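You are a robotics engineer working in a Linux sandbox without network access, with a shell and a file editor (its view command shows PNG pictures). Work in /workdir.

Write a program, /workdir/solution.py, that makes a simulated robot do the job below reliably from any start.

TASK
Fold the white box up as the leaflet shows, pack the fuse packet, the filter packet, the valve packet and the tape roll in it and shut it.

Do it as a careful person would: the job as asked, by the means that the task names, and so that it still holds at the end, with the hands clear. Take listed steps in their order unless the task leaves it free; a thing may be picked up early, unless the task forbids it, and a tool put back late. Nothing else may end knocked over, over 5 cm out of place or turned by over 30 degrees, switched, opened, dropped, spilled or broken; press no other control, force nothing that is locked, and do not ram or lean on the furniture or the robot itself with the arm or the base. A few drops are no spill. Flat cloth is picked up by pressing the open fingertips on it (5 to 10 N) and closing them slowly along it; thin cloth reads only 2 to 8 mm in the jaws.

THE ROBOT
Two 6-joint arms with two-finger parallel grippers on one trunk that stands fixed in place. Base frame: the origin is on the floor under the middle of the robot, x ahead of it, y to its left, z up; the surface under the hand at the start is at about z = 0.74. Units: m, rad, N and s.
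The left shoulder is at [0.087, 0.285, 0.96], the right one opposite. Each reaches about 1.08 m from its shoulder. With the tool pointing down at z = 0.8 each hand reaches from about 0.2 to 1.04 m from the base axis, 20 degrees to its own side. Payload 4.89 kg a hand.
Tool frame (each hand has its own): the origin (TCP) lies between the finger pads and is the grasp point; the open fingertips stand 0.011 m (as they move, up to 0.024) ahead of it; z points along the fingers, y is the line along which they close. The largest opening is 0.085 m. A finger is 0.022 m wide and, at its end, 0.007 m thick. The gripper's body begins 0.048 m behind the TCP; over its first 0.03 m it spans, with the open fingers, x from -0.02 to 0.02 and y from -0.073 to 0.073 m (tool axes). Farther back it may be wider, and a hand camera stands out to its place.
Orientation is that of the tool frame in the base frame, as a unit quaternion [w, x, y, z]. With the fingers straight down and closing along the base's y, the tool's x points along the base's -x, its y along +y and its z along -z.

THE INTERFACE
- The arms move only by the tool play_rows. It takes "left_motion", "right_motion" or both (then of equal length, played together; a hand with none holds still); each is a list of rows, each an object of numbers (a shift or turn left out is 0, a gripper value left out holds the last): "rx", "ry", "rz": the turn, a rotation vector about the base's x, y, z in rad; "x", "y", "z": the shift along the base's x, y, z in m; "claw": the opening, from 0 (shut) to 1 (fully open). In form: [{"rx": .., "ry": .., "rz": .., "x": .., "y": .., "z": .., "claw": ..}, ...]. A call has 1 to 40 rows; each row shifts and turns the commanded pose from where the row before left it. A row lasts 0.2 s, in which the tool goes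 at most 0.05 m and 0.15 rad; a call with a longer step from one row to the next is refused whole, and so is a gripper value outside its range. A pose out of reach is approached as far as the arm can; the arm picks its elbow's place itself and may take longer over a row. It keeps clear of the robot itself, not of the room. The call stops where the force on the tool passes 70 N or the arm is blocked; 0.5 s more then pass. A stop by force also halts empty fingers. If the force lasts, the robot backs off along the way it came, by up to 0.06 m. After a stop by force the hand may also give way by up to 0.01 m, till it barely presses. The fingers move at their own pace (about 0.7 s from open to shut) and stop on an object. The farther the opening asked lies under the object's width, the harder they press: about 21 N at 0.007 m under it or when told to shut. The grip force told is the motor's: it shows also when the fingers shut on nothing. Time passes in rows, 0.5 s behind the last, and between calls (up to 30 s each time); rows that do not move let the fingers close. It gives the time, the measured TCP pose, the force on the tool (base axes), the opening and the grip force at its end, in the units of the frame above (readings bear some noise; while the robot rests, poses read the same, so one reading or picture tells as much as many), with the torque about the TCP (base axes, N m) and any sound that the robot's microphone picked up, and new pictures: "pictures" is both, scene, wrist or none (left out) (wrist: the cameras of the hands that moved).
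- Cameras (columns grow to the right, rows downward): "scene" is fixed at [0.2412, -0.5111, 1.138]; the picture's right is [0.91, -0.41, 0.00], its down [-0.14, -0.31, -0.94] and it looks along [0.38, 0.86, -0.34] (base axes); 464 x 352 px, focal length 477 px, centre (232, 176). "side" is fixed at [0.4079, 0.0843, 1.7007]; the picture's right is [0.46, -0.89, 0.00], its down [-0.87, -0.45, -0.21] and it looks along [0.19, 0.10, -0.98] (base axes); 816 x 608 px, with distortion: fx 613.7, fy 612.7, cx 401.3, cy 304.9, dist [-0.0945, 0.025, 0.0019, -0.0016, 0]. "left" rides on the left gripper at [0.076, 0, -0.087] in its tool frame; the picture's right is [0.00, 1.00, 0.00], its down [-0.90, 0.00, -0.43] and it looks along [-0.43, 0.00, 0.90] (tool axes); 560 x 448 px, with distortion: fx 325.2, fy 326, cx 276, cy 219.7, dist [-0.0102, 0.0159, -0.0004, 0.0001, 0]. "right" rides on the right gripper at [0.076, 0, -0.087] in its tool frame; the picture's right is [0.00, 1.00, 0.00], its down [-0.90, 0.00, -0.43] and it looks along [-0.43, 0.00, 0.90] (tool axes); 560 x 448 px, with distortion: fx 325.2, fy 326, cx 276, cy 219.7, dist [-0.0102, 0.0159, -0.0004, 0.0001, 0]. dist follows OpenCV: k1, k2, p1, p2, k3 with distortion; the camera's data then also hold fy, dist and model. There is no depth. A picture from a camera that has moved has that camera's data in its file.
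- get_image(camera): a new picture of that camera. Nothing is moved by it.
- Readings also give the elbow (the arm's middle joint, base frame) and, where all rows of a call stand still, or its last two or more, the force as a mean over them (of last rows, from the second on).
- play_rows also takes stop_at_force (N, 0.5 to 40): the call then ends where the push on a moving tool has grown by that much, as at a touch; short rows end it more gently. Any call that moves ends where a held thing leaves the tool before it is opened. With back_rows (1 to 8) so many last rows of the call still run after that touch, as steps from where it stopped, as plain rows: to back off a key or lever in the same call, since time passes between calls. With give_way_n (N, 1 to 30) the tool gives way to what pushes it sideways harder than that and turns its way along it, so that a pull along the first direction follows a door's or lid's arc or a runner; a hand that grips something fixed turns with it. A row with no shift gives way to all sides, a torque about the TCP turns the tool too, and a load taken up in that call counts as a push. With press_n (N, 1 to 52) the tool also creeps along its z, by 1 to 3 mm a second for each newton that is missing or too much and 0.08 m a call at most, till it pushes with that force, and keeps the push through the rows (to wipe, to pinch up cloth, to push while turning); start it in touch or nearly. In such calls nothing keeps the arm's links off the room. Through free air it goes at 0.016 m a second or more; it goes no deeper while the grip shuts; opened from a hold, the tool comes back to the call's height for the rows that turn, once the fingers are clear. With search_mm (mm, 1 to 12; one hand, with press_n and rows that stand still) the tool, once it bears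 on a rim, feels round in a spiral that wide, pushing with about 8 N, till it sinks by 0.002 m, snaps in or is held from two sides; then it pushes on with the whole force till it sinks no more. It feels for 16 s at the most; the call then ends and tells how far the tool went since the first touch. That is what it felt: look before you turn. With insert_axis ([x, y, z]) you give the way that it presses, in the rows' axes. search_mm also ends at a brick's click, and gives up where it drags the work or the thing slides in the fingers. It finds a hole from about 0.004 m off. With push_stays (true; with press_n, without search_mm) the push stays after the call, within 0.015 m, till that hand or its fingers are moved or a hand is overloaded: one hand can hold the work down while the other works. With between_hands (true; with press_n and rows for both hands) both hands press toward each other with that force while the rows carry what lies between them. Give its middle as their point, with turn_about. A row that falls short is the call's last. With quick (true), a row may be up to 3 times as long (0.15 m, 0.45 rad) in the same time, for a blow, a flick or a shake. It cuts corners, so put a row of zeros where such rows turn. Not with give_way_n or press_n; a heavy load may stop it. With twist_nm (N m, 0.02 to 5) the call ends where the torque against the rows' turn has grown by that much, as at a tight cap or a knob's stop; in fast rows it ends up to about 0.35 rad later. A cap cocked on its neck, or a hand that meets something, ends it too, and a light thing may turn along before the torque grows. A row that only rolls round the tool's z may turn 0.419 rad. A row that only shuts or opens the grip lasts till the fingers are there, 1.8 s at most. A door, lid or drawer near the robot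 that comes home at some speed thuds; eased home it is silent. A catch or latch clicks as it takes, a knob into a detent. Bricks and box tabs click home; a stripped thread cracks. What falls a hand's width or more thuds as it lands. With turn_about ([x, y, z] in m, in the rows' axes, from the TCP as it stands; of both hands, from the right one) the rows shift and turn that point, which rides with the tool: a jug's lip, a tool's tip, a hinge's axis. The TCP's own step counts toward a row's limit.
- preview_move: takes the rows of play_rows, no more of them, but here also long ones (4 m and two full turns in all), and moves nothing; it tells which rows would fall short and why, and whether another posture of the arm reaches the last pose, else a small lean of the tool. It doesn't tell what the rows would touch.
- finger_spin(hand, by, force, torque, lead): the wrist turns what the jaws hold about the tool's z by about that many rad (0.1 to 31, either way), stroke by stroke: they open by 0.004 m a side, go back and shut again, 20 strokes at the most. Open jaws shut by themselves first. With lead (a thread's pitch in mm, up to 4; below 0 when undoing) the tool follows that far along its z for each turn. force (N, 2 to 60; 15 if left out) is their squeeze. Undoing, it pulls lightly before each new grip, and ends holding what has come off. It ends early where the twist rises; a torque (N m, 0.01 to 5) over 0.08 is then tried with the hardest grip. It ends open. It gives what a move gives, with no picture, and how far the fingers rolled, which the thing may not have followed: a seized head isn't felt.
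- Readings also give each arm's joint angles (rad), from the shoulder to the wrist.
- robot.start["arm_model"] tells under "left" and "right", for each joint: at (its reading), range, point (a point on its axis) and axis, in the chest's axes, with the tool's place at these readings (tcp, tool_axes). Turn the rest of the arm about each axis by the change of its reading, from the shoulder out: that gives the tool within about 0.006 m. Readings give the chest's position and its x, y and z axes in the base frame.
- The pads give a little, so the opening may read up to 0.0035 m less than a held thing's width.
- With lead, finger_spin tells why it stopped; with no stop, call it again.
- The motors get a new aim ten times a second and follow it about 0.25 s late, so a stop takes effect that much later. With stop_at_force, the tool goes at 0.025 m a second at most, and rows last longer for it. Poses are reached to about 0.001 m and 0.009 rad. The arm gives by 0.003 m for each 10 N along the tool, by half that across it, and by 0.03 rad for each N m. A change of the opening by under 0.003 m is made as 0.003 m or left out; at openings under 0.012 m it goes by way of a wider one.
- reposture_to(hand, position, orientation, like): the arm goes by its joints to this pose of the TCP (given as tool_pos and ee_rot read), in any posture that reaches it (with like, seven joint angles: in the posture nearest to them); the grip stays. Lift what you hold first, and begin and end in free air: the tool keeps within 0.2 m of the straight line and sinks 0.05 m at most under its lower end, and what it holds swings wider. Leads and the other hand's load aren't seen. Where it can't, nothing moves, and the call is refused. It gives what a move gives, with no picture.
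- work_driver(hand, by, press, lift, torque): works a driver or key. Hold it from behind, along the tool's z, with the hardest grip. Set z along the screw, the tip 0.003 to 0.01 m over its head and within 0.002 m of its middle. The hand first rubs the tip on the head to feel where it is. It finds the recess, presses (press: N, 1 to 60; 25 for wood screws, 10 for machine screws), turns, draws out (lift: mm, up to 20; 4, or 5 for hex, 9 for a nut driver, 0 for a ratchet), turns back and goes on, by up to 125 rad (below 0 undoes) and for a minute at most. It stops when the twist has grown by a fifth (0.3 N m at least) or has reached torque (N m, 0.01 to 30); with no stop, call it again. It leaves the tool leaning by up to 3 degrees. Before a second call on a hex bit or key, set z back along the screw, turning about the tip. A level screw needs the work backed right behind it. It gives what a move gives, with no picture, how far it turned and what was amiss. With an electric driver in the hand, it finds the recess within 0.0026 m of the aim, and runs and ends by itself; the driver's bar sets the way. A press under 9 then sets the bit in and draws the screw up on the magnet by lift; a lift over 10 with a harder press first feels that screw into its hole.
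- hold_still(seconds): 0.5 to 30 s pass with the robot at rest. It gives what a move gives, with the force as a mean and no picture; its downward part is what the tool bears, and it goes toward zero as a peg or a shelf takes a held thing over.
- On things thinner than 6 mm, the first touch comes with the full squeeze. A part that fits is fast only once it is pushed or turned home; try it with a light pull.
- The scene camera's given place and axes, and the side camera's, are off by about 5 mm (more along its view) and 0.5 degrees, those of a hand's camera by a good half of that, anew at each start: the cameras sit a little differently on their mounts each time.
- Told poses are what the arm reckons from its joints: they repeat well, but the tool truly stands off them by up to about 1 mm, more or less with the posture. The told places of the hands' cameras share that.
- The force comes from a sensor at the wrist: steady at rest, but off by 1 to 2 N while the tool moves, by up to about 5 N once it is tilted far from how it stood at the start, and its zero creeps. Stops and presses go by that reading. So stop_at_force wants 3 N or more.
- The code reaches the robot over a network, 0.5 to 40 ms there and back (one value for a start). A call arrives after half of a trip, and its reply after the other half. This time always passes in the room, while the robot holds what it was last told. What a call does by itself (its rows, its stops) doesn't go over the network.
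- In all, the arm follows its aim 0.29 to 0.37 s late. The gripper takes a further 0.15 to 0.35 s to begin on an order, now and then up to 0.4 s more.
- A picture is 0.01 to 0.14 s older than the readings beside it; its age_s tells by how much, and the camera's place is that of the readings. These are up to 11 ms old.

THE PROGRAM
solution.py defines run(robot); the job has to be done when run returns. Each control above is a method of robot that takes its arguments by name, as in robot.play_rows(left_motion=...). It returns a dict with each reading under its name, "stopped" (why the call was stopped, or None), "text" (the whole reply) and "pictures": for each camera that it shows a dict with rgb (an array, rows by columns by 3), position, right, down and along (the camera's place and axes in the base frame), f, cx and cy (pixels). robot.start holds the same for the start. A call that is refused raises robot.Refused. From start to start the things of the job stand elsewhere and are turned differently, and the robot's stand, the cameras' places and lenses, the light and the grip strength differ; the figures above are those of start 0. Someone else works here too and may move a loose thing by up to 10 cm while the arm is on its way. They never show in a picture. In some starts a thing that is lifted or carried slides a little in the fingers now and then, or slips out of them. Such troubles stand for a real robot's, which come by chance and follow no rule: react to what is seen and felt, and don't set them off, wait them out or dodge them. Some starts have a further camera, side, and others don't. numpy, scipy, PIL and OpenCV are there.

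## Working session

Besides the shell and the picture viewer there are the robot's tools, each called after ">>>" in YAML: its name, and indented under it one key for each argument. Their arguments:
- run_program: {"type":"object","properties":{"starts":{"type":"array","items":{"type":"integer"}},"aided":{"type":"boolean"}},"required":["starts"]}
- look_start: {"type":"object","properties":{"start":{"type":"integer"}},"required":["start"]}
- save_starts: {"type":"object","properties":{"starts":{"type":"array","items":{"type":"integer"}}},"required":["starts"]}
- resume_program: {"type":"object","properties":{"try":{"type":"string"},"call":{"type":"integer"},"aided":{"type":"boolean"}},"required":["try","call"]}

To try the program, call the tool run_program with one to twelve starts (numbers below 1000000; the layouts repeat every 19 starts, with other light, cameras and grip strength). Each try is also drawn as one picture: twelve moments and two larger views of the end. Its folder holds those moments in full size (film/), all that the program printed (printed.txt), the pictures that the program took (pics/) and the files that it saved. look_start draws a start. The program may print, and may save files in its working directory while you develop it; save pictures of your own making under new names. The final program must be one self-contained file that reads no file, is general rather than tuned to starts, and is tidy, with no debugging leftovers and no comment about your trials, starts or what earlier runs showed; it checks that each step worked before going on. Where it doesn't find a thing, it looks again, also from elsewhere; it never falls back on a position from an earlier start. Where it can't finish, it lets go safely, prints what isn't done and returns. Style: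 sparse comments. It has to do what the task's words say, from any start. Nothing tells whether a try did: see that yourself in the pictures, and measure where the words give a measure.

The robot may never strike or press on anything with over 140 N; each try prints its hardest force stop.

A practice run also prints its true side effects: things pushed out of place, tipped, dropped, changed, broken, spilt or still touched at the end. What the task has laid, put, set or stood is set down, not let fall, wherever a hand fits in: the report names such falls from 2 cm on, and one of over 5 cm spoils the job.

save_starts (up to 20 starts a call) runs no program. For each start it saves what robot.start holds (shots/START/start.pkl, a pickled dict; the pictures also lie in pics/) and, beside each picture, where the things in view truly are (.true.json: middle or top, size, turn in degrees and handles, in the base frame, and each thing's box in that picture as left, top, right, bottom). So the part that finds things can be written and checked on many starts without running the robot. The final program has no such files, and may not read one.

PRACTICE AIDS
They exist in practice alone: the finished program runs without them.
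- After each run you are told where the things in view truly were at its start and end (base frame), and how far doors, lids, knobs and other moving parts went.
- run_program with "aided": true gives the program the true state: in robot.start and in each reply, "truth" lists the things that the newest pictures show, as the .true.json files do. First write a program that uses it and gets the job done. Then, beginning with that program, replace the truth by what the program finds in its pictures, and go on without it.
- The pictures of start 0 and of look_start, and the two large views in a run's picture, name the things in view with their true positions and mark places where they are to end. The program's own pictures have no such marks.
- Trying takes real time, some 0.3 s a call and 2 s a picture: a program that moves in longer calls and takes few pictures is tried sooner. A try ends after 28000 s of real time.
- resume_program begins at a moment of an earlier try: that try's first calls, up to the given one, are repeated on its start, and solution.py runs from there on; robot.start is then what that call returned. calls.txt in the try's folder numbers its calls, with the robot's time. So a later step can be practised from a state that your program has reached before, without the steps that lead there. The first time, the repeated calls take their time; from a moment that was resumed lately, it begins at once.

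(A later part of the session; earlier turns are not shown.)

>>> run_program:
  starts: [100,101,102,103,104,105,106,107,108,109]
  aided: true

```text
start 100: the program ran to its end; ended at 785 s after 298 calls; force stops 0; side effects: none; picture: runs/067_start100/film.png
truly, at the start (base frame, m): white box middle [0.392, 0.095, 0.741], turned -25.0 degrees; fuse packet middle [0.682, 0.346, 0.748], turned -97.0 degrees; white box inside top [0.393, 0.096, 0.743], turned -25.0 degrees; filter packet middle [0.572, -0.084, 0.749], turned -21.0 degrees; valve packet middle [0.621, 0.132, 0.749], turned -173.0 degrees; tape roll middle [0.589, 0.005, 0.748], turned 108.0 degrees; white box lid flap middle [0.519, 0.369, 0.741], turned to 0.0 degrees (shut 90.0, open 0.0); white box right lid wing middle [0.576, 0.241, 0.741], turned to 0.0 degrees (shut 90.0, open 0.0); white box lid middle [0.479, 0.282, 0.741], turned to 0.0 degrees (shut 90.0, open 0.0); white box right back ear middle [0.541, 0.142, 0.741], turned to 0.0 degrees (shut 90.0, open 0.0); white box back wall middle [0.437, 0.191, 0.741], turned to -0.0 degrees (shut 90.0, open 0.0); white box left lid wing middle [0.385, 0.329, 0.741], turned to 0.0 degrees (shut 90.0, open 0.0); heater bar middle [0.608, -0.26, 0.746], turned 0.0 degrees; drip tray middle [0.608, -0.305, 0.747], turned 0.0 degrees; white box left back ear middle [0.332, 0.239, 0.741], turned to 0.0 degrees (shut 90.0, open 0.0); box leaflet middle [0.771, 0.068, 0.873], turned -87.0 degrees
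truly, at the end (base frame, m): white box middle [0.38, -0.059, 0.741], turned 0.0 degrees; fuse packet middle [0.348, -0.024, 0.751], turned -90.0 degrees; white box inside top [0.38, -0.057, 0.743], turned 0.0 degrees; filter packet middle [0.414, -0.023, 0.752], turned 90.0 degrees; valve packet middle [0.348, -0.086, 0.752], turned -89.0 degrees; tape roll middle [0.414, -0.087, 0.751], turned -157.0 degrees; white box wall top middle [0.38, -0.137, 0.789], turned to 92.5 degrees (shut 90.0, open 0.0); white box lid middle [0.38, -0.052, 0.788], turned to 93.7 degrees (shut 90.0, open 0.0); white box front wall middle [0.38, -0.141, 0.766], turned to 89.4 degrees (shut 90.0, open 0.0); white box lid flap middle [0.38, -0.129, 0.766], turned to 86.0 degrees (shut 90.0, open 0.0); white box inner wall middle [0.38, -0.133, 0.766], turned to 86.7 degrees (shut 90.0, open 0.0); white box right front ear middle [0.442, -0.137, 0.765], turned to 89.6 degrees (shut 90.0, open 0.0); white box left front ear middle [0.318, -0.137, 0.765], turned to 89.6 degrees (shut 90.0, open 0.0); white box right lid wing middle [0.465, -0.054, 0.769], turned to 94.9 degrees (shut 90.0, open 0.0); white box left lid wing middle [0.294, -0.055, 0.769], turned to 94.8 degrees (shut 90.0, open 0.0); white box right side middle [0.471, -0.058, 0.766], turned to 90.6 degrees (shut 90.0, open 0.0)
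truly, parts that move: white box lid flap turns from 90 (shut) to 0 (open) degrees: 0 at the start, 0 to 120.7 on the way, 86 at the end; white box right lid wing turns from 90 (shut) to 0 (open) degrees: 0 at the start, 0 to 160.9 on the way, 94.9 at the end; white box lid turns from 90 (shut) to 0 (open) degrees: 0 at the start, -0.4 to 93.7 on the way, 93.7 at the end; white box right back ear turns from 90 (shut) to 0 (open) degrees: 0 at the start, -68.3 to 157.8 on the way, 91.4 at the end; white box back wall turns from 90 (shut) to 0 (open) degrees: -0 at the start, -1.2 to 91 on the way, 87.6 at the end; white box left lid wing turns from 90 (shut) to 0 (open) degrees: 0 at the start, 0 to 160.7 on the way, 94.8 at the end; white box left back ear turns from 90 (shut) to 0 (open) degrees: 0 at the start, -69.9 to 160.7 on the way, 91.5 at the end; white box right side turns from 90 (shut) to 0 (open) degrees: 0 at the start, 0 to 157.7 on the way, 90.6 at the end
DONE 784.6 [298] [0, 0, 1, 2, 2, 1, 2, 3, 1, 1, 1]

start 101: the program ran to its end; ended at 813 s after 299 calls; force stops 0; side effects: none; picture: runs/067_start101/film.png
truly, at the start (base frame, m): white box middle [0.524, -0.029, 0.741], turned -23.0 degrees; fuse packet middle [0.586, 0.353, 0.748], turned 39.0 degrees; white box inside top [0.525, -0.028, 0.743], turned -23.0 degrees; filter packet middle [0.681, 0.156, 0.752], turned 141.0 degrees; valve packet middle [0.717, 0.05, 0.751], turned -140.0 degrees; tape roll middle [0.759, -0.066, 0.748], turned 35.0 degrees; white box lid flap middle [0.642, 0.249, 0.741], turned to 0.0 degrees (shut 90.0, open 0.0); white box left lid wing middle [0.509, 0.204, 0.741], turned to 0.0 degrees (shut 90.0, open 0.0); white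 box lid middle [0.605, 0.16, 0.741], turned to -0.0 degrees (shut 90.0, open 0.0); white box right lid wing middle [0.703, 0.122, 0.741], turned to 0.0 degrees (shut 90.0, open 0.0); white box right front ear middle [0.589, -0.173, 0.741], turned to -0.0 degrees (shut 90.0, open 0.0); box leaflet middle [0.874, 0.206, 0.873], turned -94.0 degrees; white box left back ear middle [0.459, 0.112, 0.741], turned to 0.0 degrees (shut 90.0, open 0.0); white box back wall middle [0.565, 0.068, 0.741], turned to -0.0 degrees (shut 90.0, open 0.0); heater bar middle [0.708, -0.26, 0.746], turned 0.0 degrees; drip tray middle [0.708, -0.305, 0.747], turned 0.0 degrees
truly, at the end (base frame, m): white box middle [0.444, -0.057, 0.741], turned 0.0 degrees; fuse packet middle [0.412, -0.026, 0.751], turned 91.0 degrees; white box inside top [0.444, -0.055, 0.743], turned 0.0 degrees; filter packet middle [0.478, -0.024, 0.752], turned -89.0 degrees; valve packet middle [0.413, -0.088, 0.752], turned -90.0 degrees; tape roll middle [0.479, -0.087, 0.751], turned 113.0 degrees; white box wall top middle [0.444, -0.136, 0.79], turned to 77.8 degrees (shut 90.0, open 0.0); white box lid middle [0.443, -0.05, 0.788], turned to 93.8 degrees (shut 90.0, open 0.0); white box inner wall middle [0.444, -0.132, 0.767], turned to 101.1 degrees (shut 90.0, open 0.0); white box front wall middle [0.444, -0.139, 0.766], turned to 89.6 degrees (shut 90.0, open 0.0); white box lid flap middle [0.444, -0.127, 0.766], turned to 86.0 degrees (shut 90.0, open 0.0); white box right front ear middle [0.506, -0.135, 0.765], turned to 89.6 degrees (shut 90.0, open 0.0); white box left front ear middle [0.382, -0.136, 0.765], turned to 89.6 degrees (shut 90.0, open 0.0); white box right lid wing middle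 [0.529, -0.052, 0.769], turned to 95.0 degrees (shut 90.0, open 0.0); white box left lid wing middle [0.358, -0.054, 0.769], turned to 94.8 degrees (shut 90.0, open 0.0); white box right side middle [0.535, -0.056, 0.766], turned to 90.6 degrees (shut 90.0, open 0.0)
truly, parts that move: white box lid flap turns from 90 (shut) to 0 (open) degrees: 0 at the start, 0 to 118.4 on the way, 86 at the end; white box left lid wing turns from 90 (shut) to 0 (open) degrees: 0 at the start, 0 to 160.8 on the way, 94.8 at the end; white box lid turns from 90 (shut) to 0 (open) degrees: -0 at the start, -0.5 to 93.8 on the way, 93.8 at the end; white box right lid wing turns from 90 (shut) to 0 (open) degrees: 0 at the start, 0 to 161 on the way, 95 at the end; white box right front ear turns from 90 (shut) to 0 (open) degrees: -0 at the start, -68 to 158.7 on the way, 89.6 at the end; white box left back ear turns from 90 (shut) to 0 (open) degrees: 0 at the start, -70.2 to 159.5 on the way, 91.1 at the end; white box back wall turns from 90 (shut) to 0 (open) degrees: -0 at the start, -0.8 to 91 on the way, 87.6 at the end; white box inner wall turns from 90 (shut) to 0 (open) degrees: -0 at the start, -0 to 152.6 on the way, 101.1 at the end
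DONE 813.1 [299] [0, 0, 1, 2, 2, 1, 2, 3, 1, 1, 1]

start 102: the program ran to its end; ended at 786 s after 295 calls; force stops 0; side effects: none; picture: runs/067_start102/film.png
truly, at the start (base frame, m): white box middle [0.414, 0.131, 0.741], turned 14.0 degrees; fuse packet middle [0.631, 0.253, 0.748], turned 87.0 degrees; white box inside top [0.413, 0.132, 0.743], turned 14.0 degrees; filter packet middle [0.588, 0.351, 0.749], turned -116.0 degrees; valve packet middle [0.623, 0.124, 0.749], turned -61.0 degrees; tape roll middle [0.585, -0.11, 0.748], turned 32.0 degrees; white box right lid wing middle [0.466, 0.359, 0.741], turned to 0.0 degrees (shut 90.0, open 0.0); white box right back ear middle [0.501, 0.26, 0.741], turned to 0.0 degrees (shut 90.0, open 0.0); white box lid middle [0.365, 0.331, 0.741], turned to 0.0 degrees (shut 90.0, open 0.0); white box back wall middle [0.389, 0.233, 0.741], turned to -0.0 degrees (shut 90.0, open 0.0); white box lid flap middle [0.342, 0.424, 0.741], turned to 0.0 degrees (shut 90.0, open 0.0); white box right side middle [0.526, 0.158, 0.741], turned to 0.0 degrees (shut 90.0, open 0.0); white box inner wall middle [0.452, -0.025, 0.741], turned to 0.0 degrees (shut 90.0, open 0.0); white box right front ear middle [0.552, 0.054, 0.741], turned to -0.0 degrees (shut 90.0, open 0.0); white box wall top middle [0.445, 0.001, 0.741], turned to -0.0 degrees (shut 90.0, open 0.0); white box front wall middle [0.439, 0.028, 0.741], turned to -0.0 degrees (shut 90.0, open 0.0)
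truly, at the end (base frame, m): white box middle [0.376, -0.054, 0.741], turned 0.0 degrees; fuse packet middle [0.344, -0.018, 0.751], turned 90.0 degrees; white box inside top [0.376, -0.052, 0.743], turned 0.0 degrees; filter packet middle [0.409, -0.018, 0.752], turned -90.0 degrees; valve packet middle [0.344, -0.08, 0.752], turned 90.0 degrees; tape roll middle [0.41, -0.081, 0.751], turned 121.0 degrees; white box wall top middle [0.377, -0.132, 0.79], turned to 77.4 degrees (shut 90.0, open 0.0); white box inner wall middle [0.377, -0.128, 0.767], turned to 101.6 degrees (shut 90.0, open 0.0); white box lid middle [0.376, -0.047, 0.787], turned to 94.0 degrees (shut 90.0, open 0.0); white box front wall middle [0.377, -0.136, 0.766], turned to 89.6 degrees (shut 90.0, open 0.0); white box lid flap middle [0.377, -0.124, 0.766], turned to 85.8 degrees (shut 90.0, open 0.0); white box left front ear middle [0.315, -0.132, 0.765], turned to 89.6 degrees (shut 90.0, open 0.0); white box right front ear middle [0.439, -0.132, 0.765], turned to 89.6 degrees (shut 90.0, open 0.0); white box left lid wing middle [0.291, -0.05, 0.769], turned to 94.7 degrees (shut 90.0, open 0.0); white box right lid wing middle [0.462, -0.049, 0.769], turned to 95.3 degrees (shut 90.0, open 0.0); white box left side middle [0.285, -0.054, 0.766], turned to 90.7 degrees (shut 90.0, open 0.0)
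truly, parts that move: white box right lid wing turns from 90 (shut) to 0 (open) degrees: 0 at the start, 0 to 161.5 on the way, 95.3 at the end; white box right back ear turns from 90 (shut) to 0 (open) degrees: 0 at the start, -68.1 to 157.4 on the way, 91 at the end; white box lid turns from 90 (shut) to 0 (open) degrees: 0 at the start, -0.3 to 94 on the way, 94 at the end; white box back wall turns from 90 (shut) to 0 (open) degrees: -0 at the start, -0.4 to 91 on the way, 87.6 at the end; white box lid flap turns from 90 (shut) to 0 (open) degrees: 0 at the start, 0 to 119.7 on the way, 85.8 at the end; white box right side turns from 90 (shut) to 0 (open) degrees: 0 at the start, 0 to 157.6 on the way, 90.8 at the end; white box inner wall turns from 90 (shut) to 0 (open) degrees: 0 at the start, 0 to 154.9 on the way, 101.6 at the end; white box right front ear turns from 90 (shut) to 0 (open) degrees: -0 at the start, -68.2 to 158.2 on the way, 89.6 at the end
DONE 785.7 [295] [0, 0, 1, 2, 2, 1, 2, 3, 1, 1, 1]

start 103: the program ran to its end; ended at 851 s after 305 calls; force stops 0; side effects: none; picture: runs/067_start103/film.png
truly, at the start (base frame, m): white box middle [0.449, -0.001, 0.741], turned -28.0 degrees; fuse packet middle [0.665, 0.106, 0.751], turned -42.0 degrees; white box inside top [0.45, 0.0, 0.743], turned -28.0 degrees; filter packet middle [0.673, 0.198, 0.752], turned -87.0 degrees; valve packet middle [0.651, 0.321, 0.749], turned -158.0 degrees; tape roll middle [0.63, -0.086, 0.748], turned 123.0 degrees; white box left lid wing middle [0.455, 0.233, 0.741], turned to 0.0 degrees (shut 90.0, open 0.0); white box lid middle [0.547, 0.181, 0.741], turned to 0.0 degrees (shut 90.0, open 0.0); white box lid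 flap middle [0.592, 0.265, 0.741], turned to -0.0 degrees (shut 90.0, open 0.0); white box right side middle [0.551, -0.056, 0.741], turned to 0.0 degrees (shut 90.0, open 0.0); white box right front ear middle [0.5, -0.151, 0.741], turned to 0.0 degrees (shut 90.0, open 0.0); white box left back ear middle [0.397, 0.146, 0.741], turned to 0.0 degrees (shut 90.0, open 0.0); white box right back ear middle [0.601, 0.037, 0.741], turned to 0.0 degrees (shut 90.0, open 0.0); white box back wall middle [0.499, 0.092, 0.741], turned to -0.0 degrees (shut 90.0, open 0.0); white box right lid wing middle [0.641, 0.133, 0.741], turned to -0.0 degrees (shut 90.0, open 0.0); heater bar middle [0.708, -0.26, 0.746], turned 0.0 degrees
truly, at the end (base frame, m): white box middle [0.442, -0.055, 0.741], turned 1.0 degrees; fuse packet middle [0.41, -0.018, 0.751], turned 91.0 degrees; white box inside top [0.442, -0.053, 0.743], turned 1.0 degrees; filter packet middle [0.475, -0.019, 0.752], turned 91.0 degrees; valve packet middle [0.411, -0.083, 0.752], turned -89.0 degrees; tape roll middle [0.477, -0.081, 0.751], turned -148.0 degrees; white box wall top middle [0.443, -0.133, 0.79], turned to 77.4 degrees (shut 90.0, open 0.0); white box lid middle [0.442, -0.048, 0.788], turned to 93.6 degrees (shut 90.0, open 0.0); white box inner wall middle [0.443, -0.129, 0.767], turned to 101.5 degrees (shut 90.0, open 0.0); white box lid flap middle [0.443, -0.125, 0.766], turned to 86.2 degrees (shut 90.0, open 0.0); white box front wall middle [0.443, -0.136, 0.766], turned to 89.6 degrees (shut 90.0, open 0.0); white box right front ear middle [0.505, -0.133, 0.765], turned to 89.6 degrees (shut 90.0, open 0.0); white box left front ear middle [0.381, -0.134, 0.765], turned to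 89.6 degrees (shut 90.0, open 0.0); white box right lid wing middle [0.528, -0.05, 0.769], turned to 95.5 degrees (shut 90.0, open 0.0); white box left lid wing middle [0.357, -0.051, 0.769], turned to 95.2 degrees (shut 90.0, open 0.0); white box right side middle [0.534, -0.054, 0.766], turned to 90.6 degrees (shut 90.0, open 0.0)
truly, parts that move: white box left lid wing turns from 90 (shut) to 0 (open) degrees: 0 at the start, 0 to 161.4 on the way, 95.2 at the end; white box lid turns from 90 (shut) to 0 (open) degrees: 0 at the start, -0.5 to 93.6 on the way, 93.6 at the end; white box lid flap turns from 90 (shut) to 0 (open) degrees: -0 at the start, -0 to 119.1 on the way, 86.2 at the end; white box right side turns from 90 (shut) to 0 (open) degrees: 0 at the start, 0 to 157.4 on the way, 90.6 at the end; white box right front ear turns from 90 (shut) to 0 (open) degrees: 0 at the start, -67.4 to 157.4 on the way, 89.6 at the end; white box left back ear turns from 90 (shut) to 0 (open) degrees: 0 at the start, -69.9 to 159.7 on the way, 91.9 at the end; white box right back ear turns from 90 (shut) to 0 (open) degrees: 0 at the start, -67.4 to 158.6 on the way, 91.9 at the end; white box back wall turns from 90 (shut) to 0 (open) degrees: -0 at the start, -0.3 to 91 on the way, 87.7 at the end
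Interrupted: the grip missed the fuse packet [229]
DONE 851.0 [305] [0, 0, 1, 2, 2, 1, 2, 3, 1, 2, 1]

start 104: the program ran to its end; ended at 869 s after 322 calls; force stops 0; side effects: none; picture: runs/067_start104/film.png
truly, at the start (base frame, m): white box middle [0.398, 0.204, 0.741], turned -34.0 degrees; fuse packet middle [0.68, 0.279, 0.748], turned -76.0 degrees; white box inside top [0.399, 0.205, 0.743], turned -34.0 degrees; filter packet middle [0.669, 0.49, 0.749], turned 125.0 degrees; valve packet middle [0.683, 0.39, 0.749], turned -176.0 degrees; tape roll middle [0.644, 0.166, 0.748], turned 123.0 degrees; white box right front ear middle [0.434, 0.05, 0.741], turned to -0.0 degrees (shut 90.0, open 0.0); white box right side middle [0.494, 0.14, 0.741], turned to 0.0 degrees (shut 90.0, open 0.0); white box left lid wing middle [0.426, 0.436, 0.741], turned to 0.0 degrees (shut 90.0, open 0.0); heater bar middle [0.658, -0.16, 0.746], turned 0.0 degrees; white box right back ear middle [0.552, 0.227, 0.741], turned to 0.0 degrees (shut 90.0, open 0.0); white box lid flap middle [0.566, 0.455, 0.741], turned to 0.0 degrees (shut 90.0, open 0.0); white box lid middle [0.512, 0.375, 0.741], turned to 0.0 degrees (shut 90.0, open 0.0); white box left back ear middle [0.36, 0.355, 0.741], turned to 0.0 degrees (shut 90.0, open 0.0); white box front wall middle [0.339, 0.116, 0.741], turned to -0.0 degrees (shut 90.0, open 0.0); drip tray middle [0.658, -0.205, 0.747], turned 0.0 degrees
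truly, at the end (base frame, m): white box middle [0.395, -0.051, 0.741], turned 0.0 degrees; fuse packet middle [0.362, -0.017, 0.751], turned 91.0 degrees; white box inside top [0.395, -0.049, 0.743], turned 0.0 degrees; filter packet middle [0.428, -0.016, 0.752], turned -88.0 degrees; valve packet middle [0.363, -0.08, 0.752], turned -89.0 degrees; tape roll middle [0.429, -0.078, 0.751], turned -148.0 degrees; white box wall top middle [0.396, -0.129, 0.79], turned to 77.3 degrees (shut 90.0, open 0.0); white box lid middle [0.395, -0.044, 0.788], turned to 93.7 degrees (shut 90.0, open 0.0); white box inner wall middle [0.396, -0.126, 0.767], turned to 101.6 degrees (shut 90.0, open 0.0); white box front wall middle [0.396, -0.133, 0.766], turned to 89.6 degrees (shut 90.0, open 0.0); white box lid flap middle [0.396, -0.121, 0.766], turned to 86.1 degrees (shut 90.0, open 0.0); white box right front ear middle [0.458, -0.129, 0.765], turned to 89.6 degrees (shut 90.0, open 0.0); white box left front ear middle [0.334, -0.13, 0.765], turned to 89.6 degrees (shut 90.0, open 0.0); white box right lid wing middle [0.481, -0.046, 0.769], turned to 94.9 degrees (shut 90.0, open 0.0); white box left lid wing middle [0.31, -0.047, 0.769], turned to 95.4 degrees (shut 90.0, open 0.0); white box right side middle [0.486, -0.05, 0.766], turned to 90.8 degrees (shut 90.0, open 0.0)
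truly, parts that move: white box right front ear turns from 90 (shut) to 0 (open) degrees: -0 at the start, -67.6 to 158.9 on the way, 89.6 at the end; white box right side turns from 90 (shut) to 0 (open) degrees: 0 at the start, 0 to 157.5 on the way, 90.8 at the end; white box left lid wing turns from 90 (shut) to 0 (open) degrees: 0 at the start, 0 to 161.8 on the way, 95.4 at the end; white box right back ear turns from 90 (shut) to 0 (open) degrees: 0 at the start, -67.5 to 160.3 on the way, 91.9 at the end; white box lid flap turns from 90 (shut) to 0 (open) degrees: 0 at the start, -0.1 to 119.1 on the way, 86.1 at the end; white box lid turns from 90 (shut) to 0 (open) degrees: 0 at the start, -0.4 to 93.7 on the way, 93.7 at the end; white box left back ear turns from 90 (shut) to 0 (open) degrees: 0 at the start, -68.6 to 158.1 on the way, 91.9 at the end; white box front wall turns from 90 (shut) to 0 (open) degrees: -0 at the start, -0.1 to 90.7 on the way, 89.6 at the end
Interrupted: the grip missed the valve packet [258]
DONE 869.3 [322] [0, 0, 1, 2, 2, 1, 2, 3, 1, 2, 1]

start 105: the program ran to its end; ended at 798 s after 293 calls; force stops 0; side effects: none; picture: runs/067_start105/film.png
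truly, at the start (base frame, m): white box middle [0.5, 0.081, 0.741], turned -32.0 degrees; fuse packet middle [0.736, 0.429, 0.748], turned 60.0 degrees; white box inside top [0.501, 0.082, 0.743], turned -32.0 degrees; filter packet middle [0.699, 0.126, 0.751], turned -60.0 degrees; valve packet middle [0.651, 0.301, 0.752], turned 128.0 degrees; tape roll middle [0.722, 0.046, 0.748], turned -158.0 degrees; white box lid flap middle [0.662, 0.336, 0.741], turned to 0.0 degrees (shut 90.0, open 0.0); white box right front ear middle [0.54, -0.072, 0.741], turned to -0.0 degrees (shut 90.0, open 0.0); white box right side middle [0.598, 0.019, 0.741], turned to -0.0 degrees (shut 90.0, open 0.0); white box left lid wing middle [0.523, 0.314, 0.741], turned to 0.0 degrees (shut 90.0, open 0.0); heater bar middle [0.708, -0.21, 0.746], turned 0.0 degrees; white box lid middle [0.611, 0.255, 0.741], turned to -0.0 degrees (shut 90.0, open 0.0); drip tray middle [0.708, -0.255, 0.747], turned 0.0 degrees; white box right back ear middle [0.654, 0.108, 0.741], turned to -0.0 degrees (shut 90.0, open 0.0); white box front wall middle [0.444, -0.008, 0.741], turned to -0.0 degrees (shut 90.0, open 0.0); white box right lid wing middle [0.701, 0.201, 0.741], turned to 0.0 degrees (shut 90.0, open 0.0)
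truly, at the end (base frame, m): white box middle [0.442, -0.051, 0.741], turned 1.0 degrees; fuse packet middle [0.408, -0.015, 0.751], turned 91.0 degrees; white box inside top [0.442, -0.05, 0.743], turned 1.0 degrees; filter packet middle [0.473, -0.014, 0.752], turned 91.0 degrees; valve packet middle [0.409, -0.079, 0.752], turned -89.0 degrees; tape roll middle [0.475, -0.077, 0.751], turned -67.0 degrees; white box wall top middle [0.443, -0.13, 0.79], turned to 77.4 degrees (shut 90.0, open 0.0); white box lid middle [0.442, -0.044, 0.788], turned to 93.5 degrees (shut 90.0, open 0.0); white box inner wall middle [0.443, -0.126, 0.767], turned to 101.5 degrees (shut 90.0, open 0.0); white box lid flap middle [0.443, -0.122, 0.767], turned to 86.2 degrees (shut 90.0, open 0.0); white box front wall middle [0.443, -0.133, 0.766], turned to 89.6 degrees (shut 90.0, open 0.0); white box left front ear middle [0.381, -0.131, 0.765], turned to 89.6 degrees (shut 90.0, open 0.0); white box right front ear middle [0.505, -0.129, 0.765], turned to 89.6 degrees (shut 90.0, open 0.0); white box left lid wing middle [0.357, -0.048, 0.769], turned to 95.6 degrees (shut 90.0, open 0.0); white box right lid wing middle [0.527, -0.046, 0.769], turned to 95.5 degrees (shut 90.0, open 0.0); white box left side middle [0.351, -0.053, 0.766], turned to 90.7 degrees (shut 90.0, open 0.0)
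truly, parts that move: white box lid flap turns from 90 (shut) to 0 (open) degrees: 0 at the start, 0 to 119.2 on the way, 86.2 at the end; white box right front ear turns from 90 (shut) to 0 (open) degrees: -0 at the start, -68.1 to 161.6 on the way, 89.6 at the end; white box right side turns from 90 (shut) to 0 (open) degrees: -0 at the start, -0 to 157.6 on the way, 90.8 at the end; white box left lid wing turns from 90 (shut) to 0 (open) degrees: 0 at the start, 0 to 162 on the way, 95.6 at the end; white box lid turns from 90 (shut) to 0 (open) degrees: -0 at the start, -0.4 to 93.5 on the way, 93.5 at the end; white box right back ear turns from 90 (shut) to 0 (open) degrees: -0 at the start, -68.1 to 155.9 on the way, 91.3 at the end; white box front wall turns from 90 (shut) to 0 (open) degrees: -0 at the start, -0.1 to 90.7 on the way, 89.6 at the end; white box right lid wing turns from 90 (shut) to 0 (open) degrees: 0 at the start, 0 to 161.8 on the way, 95.5 at the end
DONE 797.8 [293] [0, 0, 1, 2, 2, 1, 2, 3, 1, 1, 1]

start 106: the program ran to its end; ended at 835 s after 303 calls; force stops 0; side effects: none; picture: runs/067_start106/film.png
truly, at the start (base frame, m): white box middle [0.609, 0.02, 0.741], turned 1.0 degrees; fuse packet middle [0.706, 0.408, 0.748], turned 111.0 degrees; white box inside top [0.608, 0.022, 0.743], turned 1.0 degrees; filter packet middle [0.801, 0.136, 0.749], turned -169.0 degrees; valve packet middle [0.747, -0.086, 0.752], turned 115.0 degrees; tape roll middle [0.82, -0.071, 0.748], turned 18.0 degrees; white box lid flap middle [0.602, 0.322, 0.741], turned to 0.0 degrees (shut 90.0, open 0.0); white box inner wall middle [0.612, -0.14, 0.741], turned to 0.0 degrees (shut 90.0, open 0.0); white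 box left front ear middle [0.495, -0.09, 0.741], turned to -0.0 degrees (shut 90.0, open 0.0); white box wall top middle [0.611, -0.113, 0.741], turned to 0.0 degrees (shut 90.0, open 0.0); white box front wall middle [0.611, -0.086, 0.741], turned to -0.0 degrees (shut 90.0, open 0.0); white box right lid wing middle [0.71, 0.231, 0.741], turned to 0.0 degrees (shut 90.0, open 0.0); white box lid middle [0.604, 0.226, 0.741], turned to 0.0 degrees (shut 90.0, open 0.0); white box left side middle [0.493, 0.018, 0.741], turned to 0.0 degrees (shut 90.0, open 0.0); white box right front ear middle [0.726, -0.085, 0.741], turned to -0.0 degrees (shut 90.0, open 0.0); white box left lid wing middle [0.499, 0.227, 0.741], turned to 0.0 degrees (shut 90.0, open 0.0)
truly, at the end (base frame, m): white box middle [0.544, -0.053, 0.741], turned 0.0 degrees; fuse packet middle [0.512, -0.018, 0.751], turned -90.0 degrees; white box inside top [0.544, -0.051, 0.743], turned 0.0 degrees; filter packet middle [0.579, -0.018, 0.752], turned -90.0 degrees; valve packet middle [0.512, -0.08, 0.752], turned -90.0 degrees; tape roll middle [0.579, -0.081, 0.751], turned 113.0 degrees; white box wall top middle [0.545, -0.132, 0.79], turned to 77.8 degrees (shut 90.0, open 0.0); white box lid middle [0.544, -0.046, 0.788], turned to 93.6 degrees (shut 90.0, open 0.0); white box inner wall middle [0.544, -0.128, 0.767], turned to 101.1 degrees (shut 90.0, open 0.0); white box lid flap middle [0.544, -0.123, 0.767], turned to 86.1 degrees (shut 90.0, open 0.0); white box front wall middle [0.545, -0.135, 0.766], turned to 89.6 degrees (shut 90.0, open 0.0); white box right front ear middle [0.606, -0.131, 0.765], turned to 89.6 degrees (shut 90.0, open 0.0); white box left front ear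 middle [0.483, -0.132, 0.765], turned to 89.6 degrees (shut 90.0, open 0.0); white box right lid wing middle [0.629, -0.048, 0.769], turned to 94.8 degrees (shut 90.0, open 0.0); white box left lid wing middle [0.459, -0.05, 0.769], turned to 95.3 degrees (shut 90.0, open 0.0); white box right side middle [0.635, -0.052, 0.766], turned to 90.7 degrees (shut 90.0, open 0.0)
truly, parts that move: white box lid flap turns from 90 (shut) to 0 (open) degrees: 0 at the start, 0 to 117.8 on the way, 86.1 at the end; white box inner wall turns from 90 (shut) to 0 (open) degrees: 0 at the start, 0 to 153 on the way, 101.1 at the end; white box left front ear turns from 90 (shut) to 0 (open) degrees: -0 at the start, -70.9 to 148.7 on the way, 89.6 at the end; white box wall top turns from 90 (shut) to 0 (open) degrees: 0 at the start, 0 to 80.4 on the way, 77.8 at the end; white box front wall turns from 90 (shut) to 0 (open) degrees: -0 at the start, -0.1 to 90.7 on the way, 89.6 at the end; white box right lid wing turns from 90 (shut) to 0 (open) degrees: 0 at the start, 0 to 160.7 on the way, 94.8 at the end; white box lid turns from 90 (shut) to 0 (open) degrees: 0 at the start, -0.3 to 93.6 on the way, 93.6 at the end; white box left side turns from 90 (shut) to 0 (open) degrees: 0 at the start, 0 to 158.4 on the way, 90.7 at the end
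Interrupted: the grip missed the tape roll [21]
DONE 834.5 [303] [0, 0, 1, 2, 2, 1, 2, 3, 1, 1, 1]

start 107: the program ran to its end; ended at 818 s after 310 calls; force stops 0; side effects: none; picture: runs/067_start107/film.png
truly, at the start (base frame, m): white box middle [0.405, 0.164, 0.742], turned -20.0 degrees; fuse packet middle [0.678, 0.267, 0.748], turned -9.0 degrees; white box inside top [0.405, 0.166, 0.743], turned -20.0 degrees; filter packet middle [0.636, 0.176, 0.749], turned -105.0 degrees; valve packet middle [0.605, 0.015, 0.749], turned -141.0 degrees; tape roll middle [0.62, -0.07, 0.748], turned 53.0 degrees; white box lid flap middle [0.507, 0.449, 0.741], turned to -0.0 degrees (shut 90.0, open 0.0); white box right lid wing middle [0.575, 0.326, 0.741], turned to 0.0 degrees (shut 90.0, open 0.0); white box lid middle [0.474, 0.358, 0.741], turned to 0.1 degrees (shut 90.0, open 0.0); white box right back ear middle [0.549, 0.224, 0.742], turned to -0.0 degrees (shut 90.0, open 0.0); white box left lid wing middle [0.376, 0.397, 0.741], turned to 0.0 degrees (shut 90.0, open 0.0); white box back wall middle [0.441, 0.264, 0.742], turned to -0.1 degrees (shut 90.0, open 0.0); white box right front ear middle [0.477, 0.024, 0.742], turned to 0.0 degrees (shut 90.0, open 0.0); heater bar middle [0.658, -0.21, 0.746], turned 0.0 degrees; white box left back ear middle [0.332, 0.302, 0.742], turned to -0.0 degrees (shut 90.0, open 0.0); drip tray middle [0.658, -0.255, 0.747], turned 0.0 degrees
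truly, at the end (base frame, m): white box middle [0.396, -0.051, 0.741], turned 1.0 degrees; fuse packet middle [0.364, -0.018, 0.751], turned 91.0 degrees; white box inside top [0.396, -0.05, 0.743], turned 1.0 degrees; filter packet middle [0.429, -0.016, 0.752], turned -89.0 degrees; valve packet middle [0.364, -0.081, 0.752], turned -89.0 degrees; tape roll middle [0.43, -0.08, 0.751], turned 147.0 degrees; white box wall top middle [0.397, -0.13, 0.79], turned to 77.7 degrees (shut 90.0, open 0.0); white box lid middle [0.396, -0.045, 0.788], turned to 93.6 degrees (shut 90.0, open 0.0); white box inner wall middle [0.397, -0.126, 0.767], turned to 101.3 degrees (shut 90.0, open 0.0); white box front wall middle [0.397, -0.133, 0.766], turned to 89.6 degrees (shut 90.0, open 0.0); white box lid flap middle [0.397, -0.122, 0.766], turned to 86.2 degrees (shut 90.0, open 0.0); white box right front ear middle [0.459, -0.129, 0.765], turned to 89.6 degrees (shut 90.0, open 0.0); white box left front ear middle [0.335, -0.131, 0.765], turned to 89.6 degrees (shut 90.0, open 0.0); white box right lid wing middle [0.482, -0.046, 0.769], turned to 94.0 degrees (shut 90.0, open 0.0); white box left lid wing middle [0.31, -0.048, 0.769], turned to 94.4 degrees (shut 90.0, open 0.0); white box right side middle [0.487, -0.05, 0.766], turned to 90.7 degrees (shut 90.0, open 0.0)
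truly, parts that move: white box lid flap turns from 90 (shut) to 0 (open) degrees: -0 at the start, -0 to 120.5 on the way, 86.2 at the end; white box right lid wing turns from 90 (shut) to 0 (open) degrees: 0 at the start, 0 to 159.5 on the way, 94 at the end; white box lid turns from 90 (shut) to 0 (open) degrees: 0.1 at the start, -0.3 to 93.6 on the way, 93.6 at the end; white box right back ear turns from 90 (shut) to 0 (open) degrees: -0 at the start, -66 to 161 on the way, 92.2 at the end; white box left lid wing turns from 90 (shut) to 0 (open) degrees: 0 at the start, 0 to 160.2 on the way, 94.4 at the end; white box back wall turns from 90 (shut) to 0 (open) degrees: -0.1 at the start, -1 to 91.1 on the way, 87.7 at the end; white box right front ear turns from 90 (shut) to 0 (open) degrees: 0 at the start, -66 to 156.1 on the way, 89.6 at the end; white box left back ear turns from 90 (shut) to 0 (open) degrees: -0 at the start, -68.6 to 159.4 on the way, 92.2 at the end
DONE 818.2 [310] [0, 0, 1, 2, 2, 1, 2, 3, 1, 1, 1]

start 108: the program ran to its end; ended at 842 s after 305 calls; force stops 0; side effects: none; picture: runs/067_start108/film.png
truly, at the start (base frame, m): white box middle [0.491, -0.001, 0.741], turned 3.0 degrees; fuse packet middle [0.68, 0.265, 0.748], turned 163.0 degrees; white box inside top [0.491, 0.0, 0.743], turned 3.0 degrees; filter packet middle [0.684, 0.393, 0.749], turned -49.0 degrees; valve packet middle [0.695, 0.132, 0.749], turned 81.0 degrees; tape roll middle [0.729, 0.034, 0.748], turned 121.0 degrees; white box front wall middle [0.497, -0.107, 0.741], turned to -0.0 degrees (shut 90.0, open 0.0); white box right front ear middle [0.612, -0.102, 0.741], turned to -0.0 degrees (shut 90.0, open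 0.0); white box wall top middle [0.499, -0.134, 0.741], turned to -0.0 degrees (shut 90.0, open 0.0); white box inner wall middle [0.5, -0.161, 0.741], turned to 0.0 degrees (shut 90.0, open 0.0); white box right side middle [0.606, 0.005, 0.741], turned to 0.0 degrees (shut 90.0, open 0.0); white box left front ear middle [0.382, -0.115, 0.741], turned to -0.0 degrees (shut 90.0, open 0.0); white box left side middle [0.375, -0.008, 0.741], turned to 0.0 degrees (shut 90.0, open 0.0); white box back wall middle [0.485, 0.104, 0.741], turned to -0.0 degrees (shut 90.0, open 0.0); white box right back ear middle [0.6, 0.11, 0.741], turned to 0.0 degrees (shut 90.0, open 0.0); heater bar middle [0.708, -0.26, 0.746], turned 0.0 degrees
truly, at the end (base frame, m): white box middle [0.446, -0.055, 0.741], turned 1.0 degrees; fuse packet middle [0.412, -0.019, 0.751], turned -89.0 degrees; white box inside top [0.446, -0.053, 0.743], turned 1.0 degrees; filter packet middle [0.478, -0.019, 0.752], turned 91.0 degrees; valve packet middle [0.414, -0.082, 0.752], turned 91.0 degrees; tape roll middle [0.479, -0.08, 0.751], turned -152.0 degrees; white box wall top middle [0.447, -0.133, 0.79], turned to 78.1 degrees (shut 90.0, open 0.0); white box lid middle [0.446, -0.048, 0.787], turned to 94.0 degrees (shut 90.0, open 0.0); white box inner wall middle [0.447, -0.129, 0.767], turned to 100.9 degrees (shut 90.0, open 0.0); white box front wall middle [0.447, -0.136, 0.766], turned to 89.5 degrees (shut 90.0, open 0.0); white box lid flap middle [0.447, -0.125, 0.766], turned to 85.8 degrees (shut 90.0, open 0.0); white box left front ear middle [0.385, -0.134, 0.765], turned to 89.6 degrees (shut 90.0, open 0.0); white box right front ear middle [0.509, -0.132, 0.765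], turned to 89.6 degrees (shut 90.0, open 0.0); white box left lid wing middle [0.361, -0.052, 0.769], turned to 94.8 degrees (shut 90.0, open 0.0); white box right lid wing middle [0.531, -0.049, 0.769], turned to 94.9 degrees (shut 90.0, open 0.0); white box left side middle [0.355, -0.056, 0.766], turned to 90.7 degrees (shut 90.0, open 0.0)
truly, parts that move: white box front wall turns from 90 (shut) to 0 (open) degrees: -0 at the start, -0.1 to 90.7 on the way, 89.5 at the end; white box right front ear turns from 90 (shut) to 0 (open) degrees: -0 at the start, -68.2 to 153.1 on the way, 89.6 at the end; white box wall top turns from 90 (shut) to 0 (open) degrees: -0 at the start, -0 to 80.7 on the way, 78.1 at the end; white box inner wall turns from 90 (shut) to 0 (open) degrees: 0 at the start, 0 to 152.3 on the way, 100.9 at the end; white box right side turns from 90 (shut) to 0 (open) degrees: 0 at the start, 0 to 157.6 on the way, 90.8 at the end; white box left front ear turns from 90 (shut) to 0 (open) degrees: -0 at the start, -68.5 to 150 on the way, 89.6 at the end; white box left side turns from 90 (shut) to 0 (open) degrees: 0 at the start, 0 to 157.7 on the way, 90.7 at the end; white box back wall turns from 90 (shut) to 0 (open) degrees: -0 at the start, -1.2 to 91.1 on the way, 87.6 at the end
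DONE 841.6 [305] [0, 0, 1, 3, 2, 1, 2, 3, 1, 1, 1]

start 109: the program ran to its end; ended at 791 s after 295 calls; force stops 0; side effects: none; picture: runs/067_start109/film.png
truly, at the start (base frame, m): white box middle [0.401, 0.11, 0.741], turned 1.0 degrees; fuse packet middle [0.582, 0.367, 0.748], turned 32.0 degrees; white box inside top [0.401, 0.112, 0.743], turned 1.0 degrees; filter packet middle [0.608, 0.212, 0.749], turned 19.0 degrees; valve packet middle [0.627, 0.138, 0.749], turned 66.0 degrees; tape roll middle [0.601, 0.048, 0.748], turned 57.0 degrees; white box lid flap middle [0.395, 0.413, 0.741], turned to 0.0 degrees (shut 90.0, open 0.0); white box right lid wing middle [0.502, 0.322, 0.741], turned to 0.0 degrees (shut 90.0, open 0.0); white box lid middle [0.397, 0.317, 0.741], turned to 0.0 degrees (shut 90.0, open 0.0); white box right front ear middle [0.519, 0.005, 0.741], turned to -0.0 degrees (shut 90.0, open 0.0); white box left lid wing middle [0.291, 0.318, 0.741], turned to 0.0 degrees (shut 90.0, open 0.0); white box inner wall middle [0.404, -0.05, 0.741], turned to 0.0 degrees (shut 90.0, open 0.0); white box wall top middle [0.404, -0.023, 0.741], turned to -0.0 degrees (shut 90.0, open 0.0); heater bar middle [0.608, -0.26, 0.746], turned 0.0 degrees; white box right back ear middle [0.514, 0.218, 0.741], turned to 0.0 degrees (shut 90.0, open 0.0); white box front wall middle [0.403, 0.005, 0.741], turned to -0.0 degrees (shut 90.0, open 0.0)
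truly, at the end (base frame, m): white box middle [0.379, -0.057, 0.741], turned 1.0 degrees; fuse packet middle [0.345, -0.025, 0.751], turned 91.0 degrees; white box inside top [0.379, -0.055, 0.743], turned 1.0 degrees; filter packet middle [0.412, -0.025, 0.752], turned 90.0 degrees; valve packet middle [0.347, -0.088, 0.752], turned 91.0 degrees; tape roll middle [0.412, -0.087, 0.751], turned 151.0 degrees; white box wall top middle [0.38, -0.135, 0.79], turned to 77.8 degrees (shut 90.0, open 0.0); white box lid middle [0.379, -0.05, 0.788], turned to 93.7 degrees (shut 90.0, open 0.0); white box inner wall middle [0.38, -0.131, 0.767], turned to 101.1 degrees (shut 90.0, open 0.0); white box front wall middle [0.38, -0.138, 0.766], turned to 89.6 degrees (shut 90.0, open 0.0); white box lid flap middle [0.38, -0.127, 0.766], turned to 86.0 degrees (shut 90.0, open 0.0); white box right front ear middle [0.442, -0.134, 0.765], turned to 89.6 degrees (shut 90.0, open 0.0); white box left front ear middle [0.318, -0.136, 0.765], turned to 89.6 degrees (shut 90.0, open 0.0); white box right lid wing middle [0.464, -0.051, 0.769], turned to 94.6 degrees (shut 90.0, open 0.0); white box left lid wing middle [0.293, -0.053, 0.769], turned to 94.4 degrees (shut 90.0, open 0.0); white box right side middle [0.47, -0.056, 0.766], turned to 90.6 degrees (shut 90.0, open 0.0)
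truly, parts that move: white box lid flap turns from 90 (shut) to 0 (open) degrees: 0 at the start, 0 to 117.7 on the way, 86 at the end; white box right lid wing turns from 90 (shut) to 0 (open) degrees: 0 at the start, 0 to 160.5 on the way, 94.6 at the end; white box lid turns from 90 (shut) to 0 (open) degrees: 0 at the start, -0.3 to 93.7 on the way, 93.7 at the end; white box right front ear turns from 90 (shut) to 0 (open) degrees: -0 at the start, -71 to 157.9 on the way, 89.6 at the end; white box left lid wing turns from 90 (shut) to 0 (open) degrees: 0 at the start, 0 to 160.1 on the way, 94.4 at the end; white box inner wall turns from 90 (shut) to 0 (open) degrees: 0 at the start, 0 to 154.8 on the way, 101.1 at the end; white box wall top turns from 90 (shut) to 0 (open) degrees: -0 at the start, -0 to 80.1 on the way, 77.8 at the end; white box right back ear turns from 90 (shut) to 0 (open) degrees: 0 at the start, -71 to 162.2 on the way, 91.6 at the end
DONE 791.4 [295] [0, 0, 1, 2, 2, 1, 2, 3, 1, 1, 1]
```

```bash
cd /workdir && cat runs/067_start100/log.txt | cut -c1-260; grep -n "press_tabs_home" runs/067_start100/moves.txt | cut -c1-220; echo; grep -n "press_tabs_home" runs/067_start101/moves.txt | cut -c1-220
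```

```text
#0 survey [0] t=0
   (392.4,95.1,-24.9) true(392,95,-25) edge 190.0 {'l': 0.0, 'r': 0.0}
#1 clear_goods [4] t=10
#2 square_blank [51] t=100
  see[73] (389.8,20.2,-0.1) true(389,21,0) sup 0.79x541
   (389.8,20.2,-0.1) true(389,21,0) edge 190.0 {'l': np.float64(0.2), 'r': np.float64(0.3)}
#3 fold_sides [73] t=151
  see[85] (390.9,20.4,0.3) true(390,21,0) fs=92/92 ffe=-40/-37 fbe=-34 sup 0.86x597
  see[97] (384.5,22.1,0.9) true(384,23,1) ns=92/92 nfe=-42/-38 nbe=-44 sup 0.88x681
#4 fold_ears [97] t=232
  see[111] (383.5,24.2,0.0) true(383,25,0) fs=88/88 ffe=90/86 ns=88/88 nfe=84/81 sup 0.93x627
  see[125] (383.7,24.5,0.0) true(383,24,0) fs=88 fbe=94/92 ns=88/88 nbe=96/94 sup 0.87x463
#5 fold_inner_wall [125] t=331
  see[137] (381.7,19.3,0.1) true(381,20,0) inn=90/84 sup 0.77x635
#6 lock_front_wall [137] t=372
  [155] stopped in row 3 (right hand): the held thing left the tool; the commanded pose is now the measured one
  [168] heard: click, click
  see[173] (381.1,-51.2,-0.2) true(380,-51,0) fro=94/90 sup 0.81x554
  see[174] (381.2,-51.2,-0.2) true(380,-51,0) sup 0.82x525
#7 crease_lid [174] t=445
  see[186] (383.8,-53.7,-0.4) true(383,-53,0) fw=95/95 sup 0.81x521
  see[198] (380.6,-53.5,0.4) true(379,-53,0) nw=94/95 sup 0.81x563
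  see[210] (379.3,-50.5,0.4) true(378,-52,0) fla=68/67 sup 0.88x480
#8 raise_back_wall [210] t=554
  see[227] (379.5,-50.0,0.5) true(379,-52,0) bac=43 lid=-1/0 fla=68/61 sup 0.77x503
#9 pack [227] t=604
  see[274] (379.5,-49.8,0.5) true(379,-52,0) bac=43 lid=-1/0 fla=68/61 sup 0.76x500
#10 shut [275] t=729
  see[298] (379.0,-56.2,0.0) true(380,-59,0) rim=78/92 inn=100/87 bac=89 lid=91/94 fla=72/86 sup 0.91x389
DONE 784.6
160:160 418.5 rise press_tabs_home L[-0.6 26.8 88.6] F[-0.3 -0.1  0.1] o0.0 R[  1.4 -79.5  16.8] F[ 1.3 -5.6 15.1] o9.6g26
161:161 420.7 press_tabs_home roll L[ 59.6 -76.8  64.5] F[-0.4 -0.2  1.1] o0.0 R[  0.8 -78.9  16.1] F[ 0.1 -4.3 14.3] o9.2g26
162:162 422.3 press_tabs_home roll L[ 59.6 -76.6  59.9] F[-3.5  1.2 14. ] o0.0 R[  0.8 -78.9  16.1] F[ 1.9 -3.8 12.7] o9.2g26
163:163 423.3 press_tabs_home roll L[ 59.7 -76.8  59.7] F[-5.7  2.3 22.8] o0.0 R[  0.8 -78.9  16. ] F[ 1.4 -4.5 13.7] o9.2g26
164:164 424.3 press_tabs_home roll L[ 59.9 -76.9  59.5] F[-7.6  3.4 31.3] o0.0 R[  0.9 -78.9  16. ] F[ 2.  -4.9 14.1] o9.2g26
165:165 425.3 press_tabs_home roll L[ 60.1 -77.1  59. ] F[-9.3  4.2 39.8] o0.0 R[  1.  -79.   15.9] F[ 2.9 -4.5 11.6] o9.2g26
166:166 426.1 press_tabs_home roll L[ 60.2 -77.   58.6] F[-9.9  5.1 42.1] o0.0 R[  1.2 -78.9  15.5] F[ 3.3 -4.9 10.6] o9.2g26
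167:167 426.9 press_tabs_home roll L[ 60.2 -76.5  58. ] F[-11.1   6.3  46.5] o0.0 R[  1.4 -79.   14.6] F[ 3.9 -4.8  7.5] o9.2g26
168:168 427.8 press_tabs_home roll L[ 60.3 -76.9  57.2] F[-11.5   8.1  50.9] o0.0 R[  1.5 -78.9  14. ] F[ 4.4 -5.   5.8] o9.6g26 heard: click, click
169:169 430.6 press_tabs_home roll L[ 59.2 120.3 118.2] F[-0.8 -0.1  0. ] o0.0 R[  0.9 -78.1  14. ] F[ 1.7 -1.6  6.2] o9.6g26
170:170 432.5 press_tabs_home roll L[ 59.  189.4 118.2] F[-0.9 -0.1  0.1] o0.0 R[  0.3 -78.   14. ] F[-1.2  0.4  3.4] o9.2g26
171:171 434.3 grip press_tabs_home L[ 59.1 189.4 118.2] F[-0.9  0.1  0.2] o0.0 R[  0.3 -78.1  14. ] F[-0.1  0.4  0.4] o34.4g0

161:161 435.7 rise press_tabs_home L[ 0.1 26.3 89.3] F[ 2.1 -0.4 -1.1] o0.0 R[  1.5 -81.   18.2] F[ 0.3 -7.2 16.9] o9.4g25
162:162 437.9 press_tabs_home roll L[ 59.9 -78.   65.4] F[ 2.1  0.6 -1.8] o0.0 R[  1.4 -80.5  18.1] F[ 1.8 -7.5 17. ] o9.4g25
163:163 439.6 press_tabs_home roll L[ 59.4 -77.5  59.4] F[1.  1.3 8.7] o0.0 R[  1.2 -80.3  18. ] F[-0.3 -6.7 17.6] o9.4g25
164:164 440.7 press_tabs_home roll L[ 59.5 -77.5  59.2] F[-1.6  2.3 16.8] o0.0 R[  1.3 -80.3  18. ] F[ 0.6 -6.2 16.8] o9.4g24
165:165 441.8 press_tabs_home roll L[ 59.5 -77.4  59.1] F[-3.6  3.  24.6] o0.0 R[  1.3 -80.2  17.9] F[ 1.8 -5.5 13.8] o9.4g25
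166:166 442.8 press_tabs_home roll L[ 59.7 -77.3  58.7] F[-4.9  4.3 32.7] o0.0 R[  1.3 -80.2  17.6] F[ 1.9 -6.2 14. ] o9.4g25
167:167 443.7 press_tabs_home roll L[ 59.8 -76.8  57.7] F[-5.6  5.2 34.3] o0.0 R[  1.6 -80.2  16.8] F[ 2.8 -5.8 11.7] o9.4g25
168:168 444.6 press_tabs_home roll L[ 59.7 -76.7  56.9] F[-5.7  7.1 37.9] o0.0 R[  1.7 -80.2  15.7] F[ 2.4 -6.1 10.6] o9.7g25 heard: click, click
169:169 447.4 press_tabs_home roll L[ 59.9 120.  119.2] F[0.2 0.  0.1] o0.0 R[  1.6 -79.9  15.7] F[ 0.8 -4.6 12.9] o9.7g26
170:170 449.3 press_tabs_home roll L[ 58.4 189.4 119. ] F[ 0.   0.3 -0.2] o0.0 R[  0.4 -77.3  15.7] F[0.5 3.8 5.6] o9.7g25
171:171 451.0 grip press_tabs_home L[ 58.5 189.3 119. ] F[ 0.2 -0.1  0.4] o0.0 R[  0.2 -77.6  15.6] F[ 0.7  0.4 -0.9] o34.6g0
```

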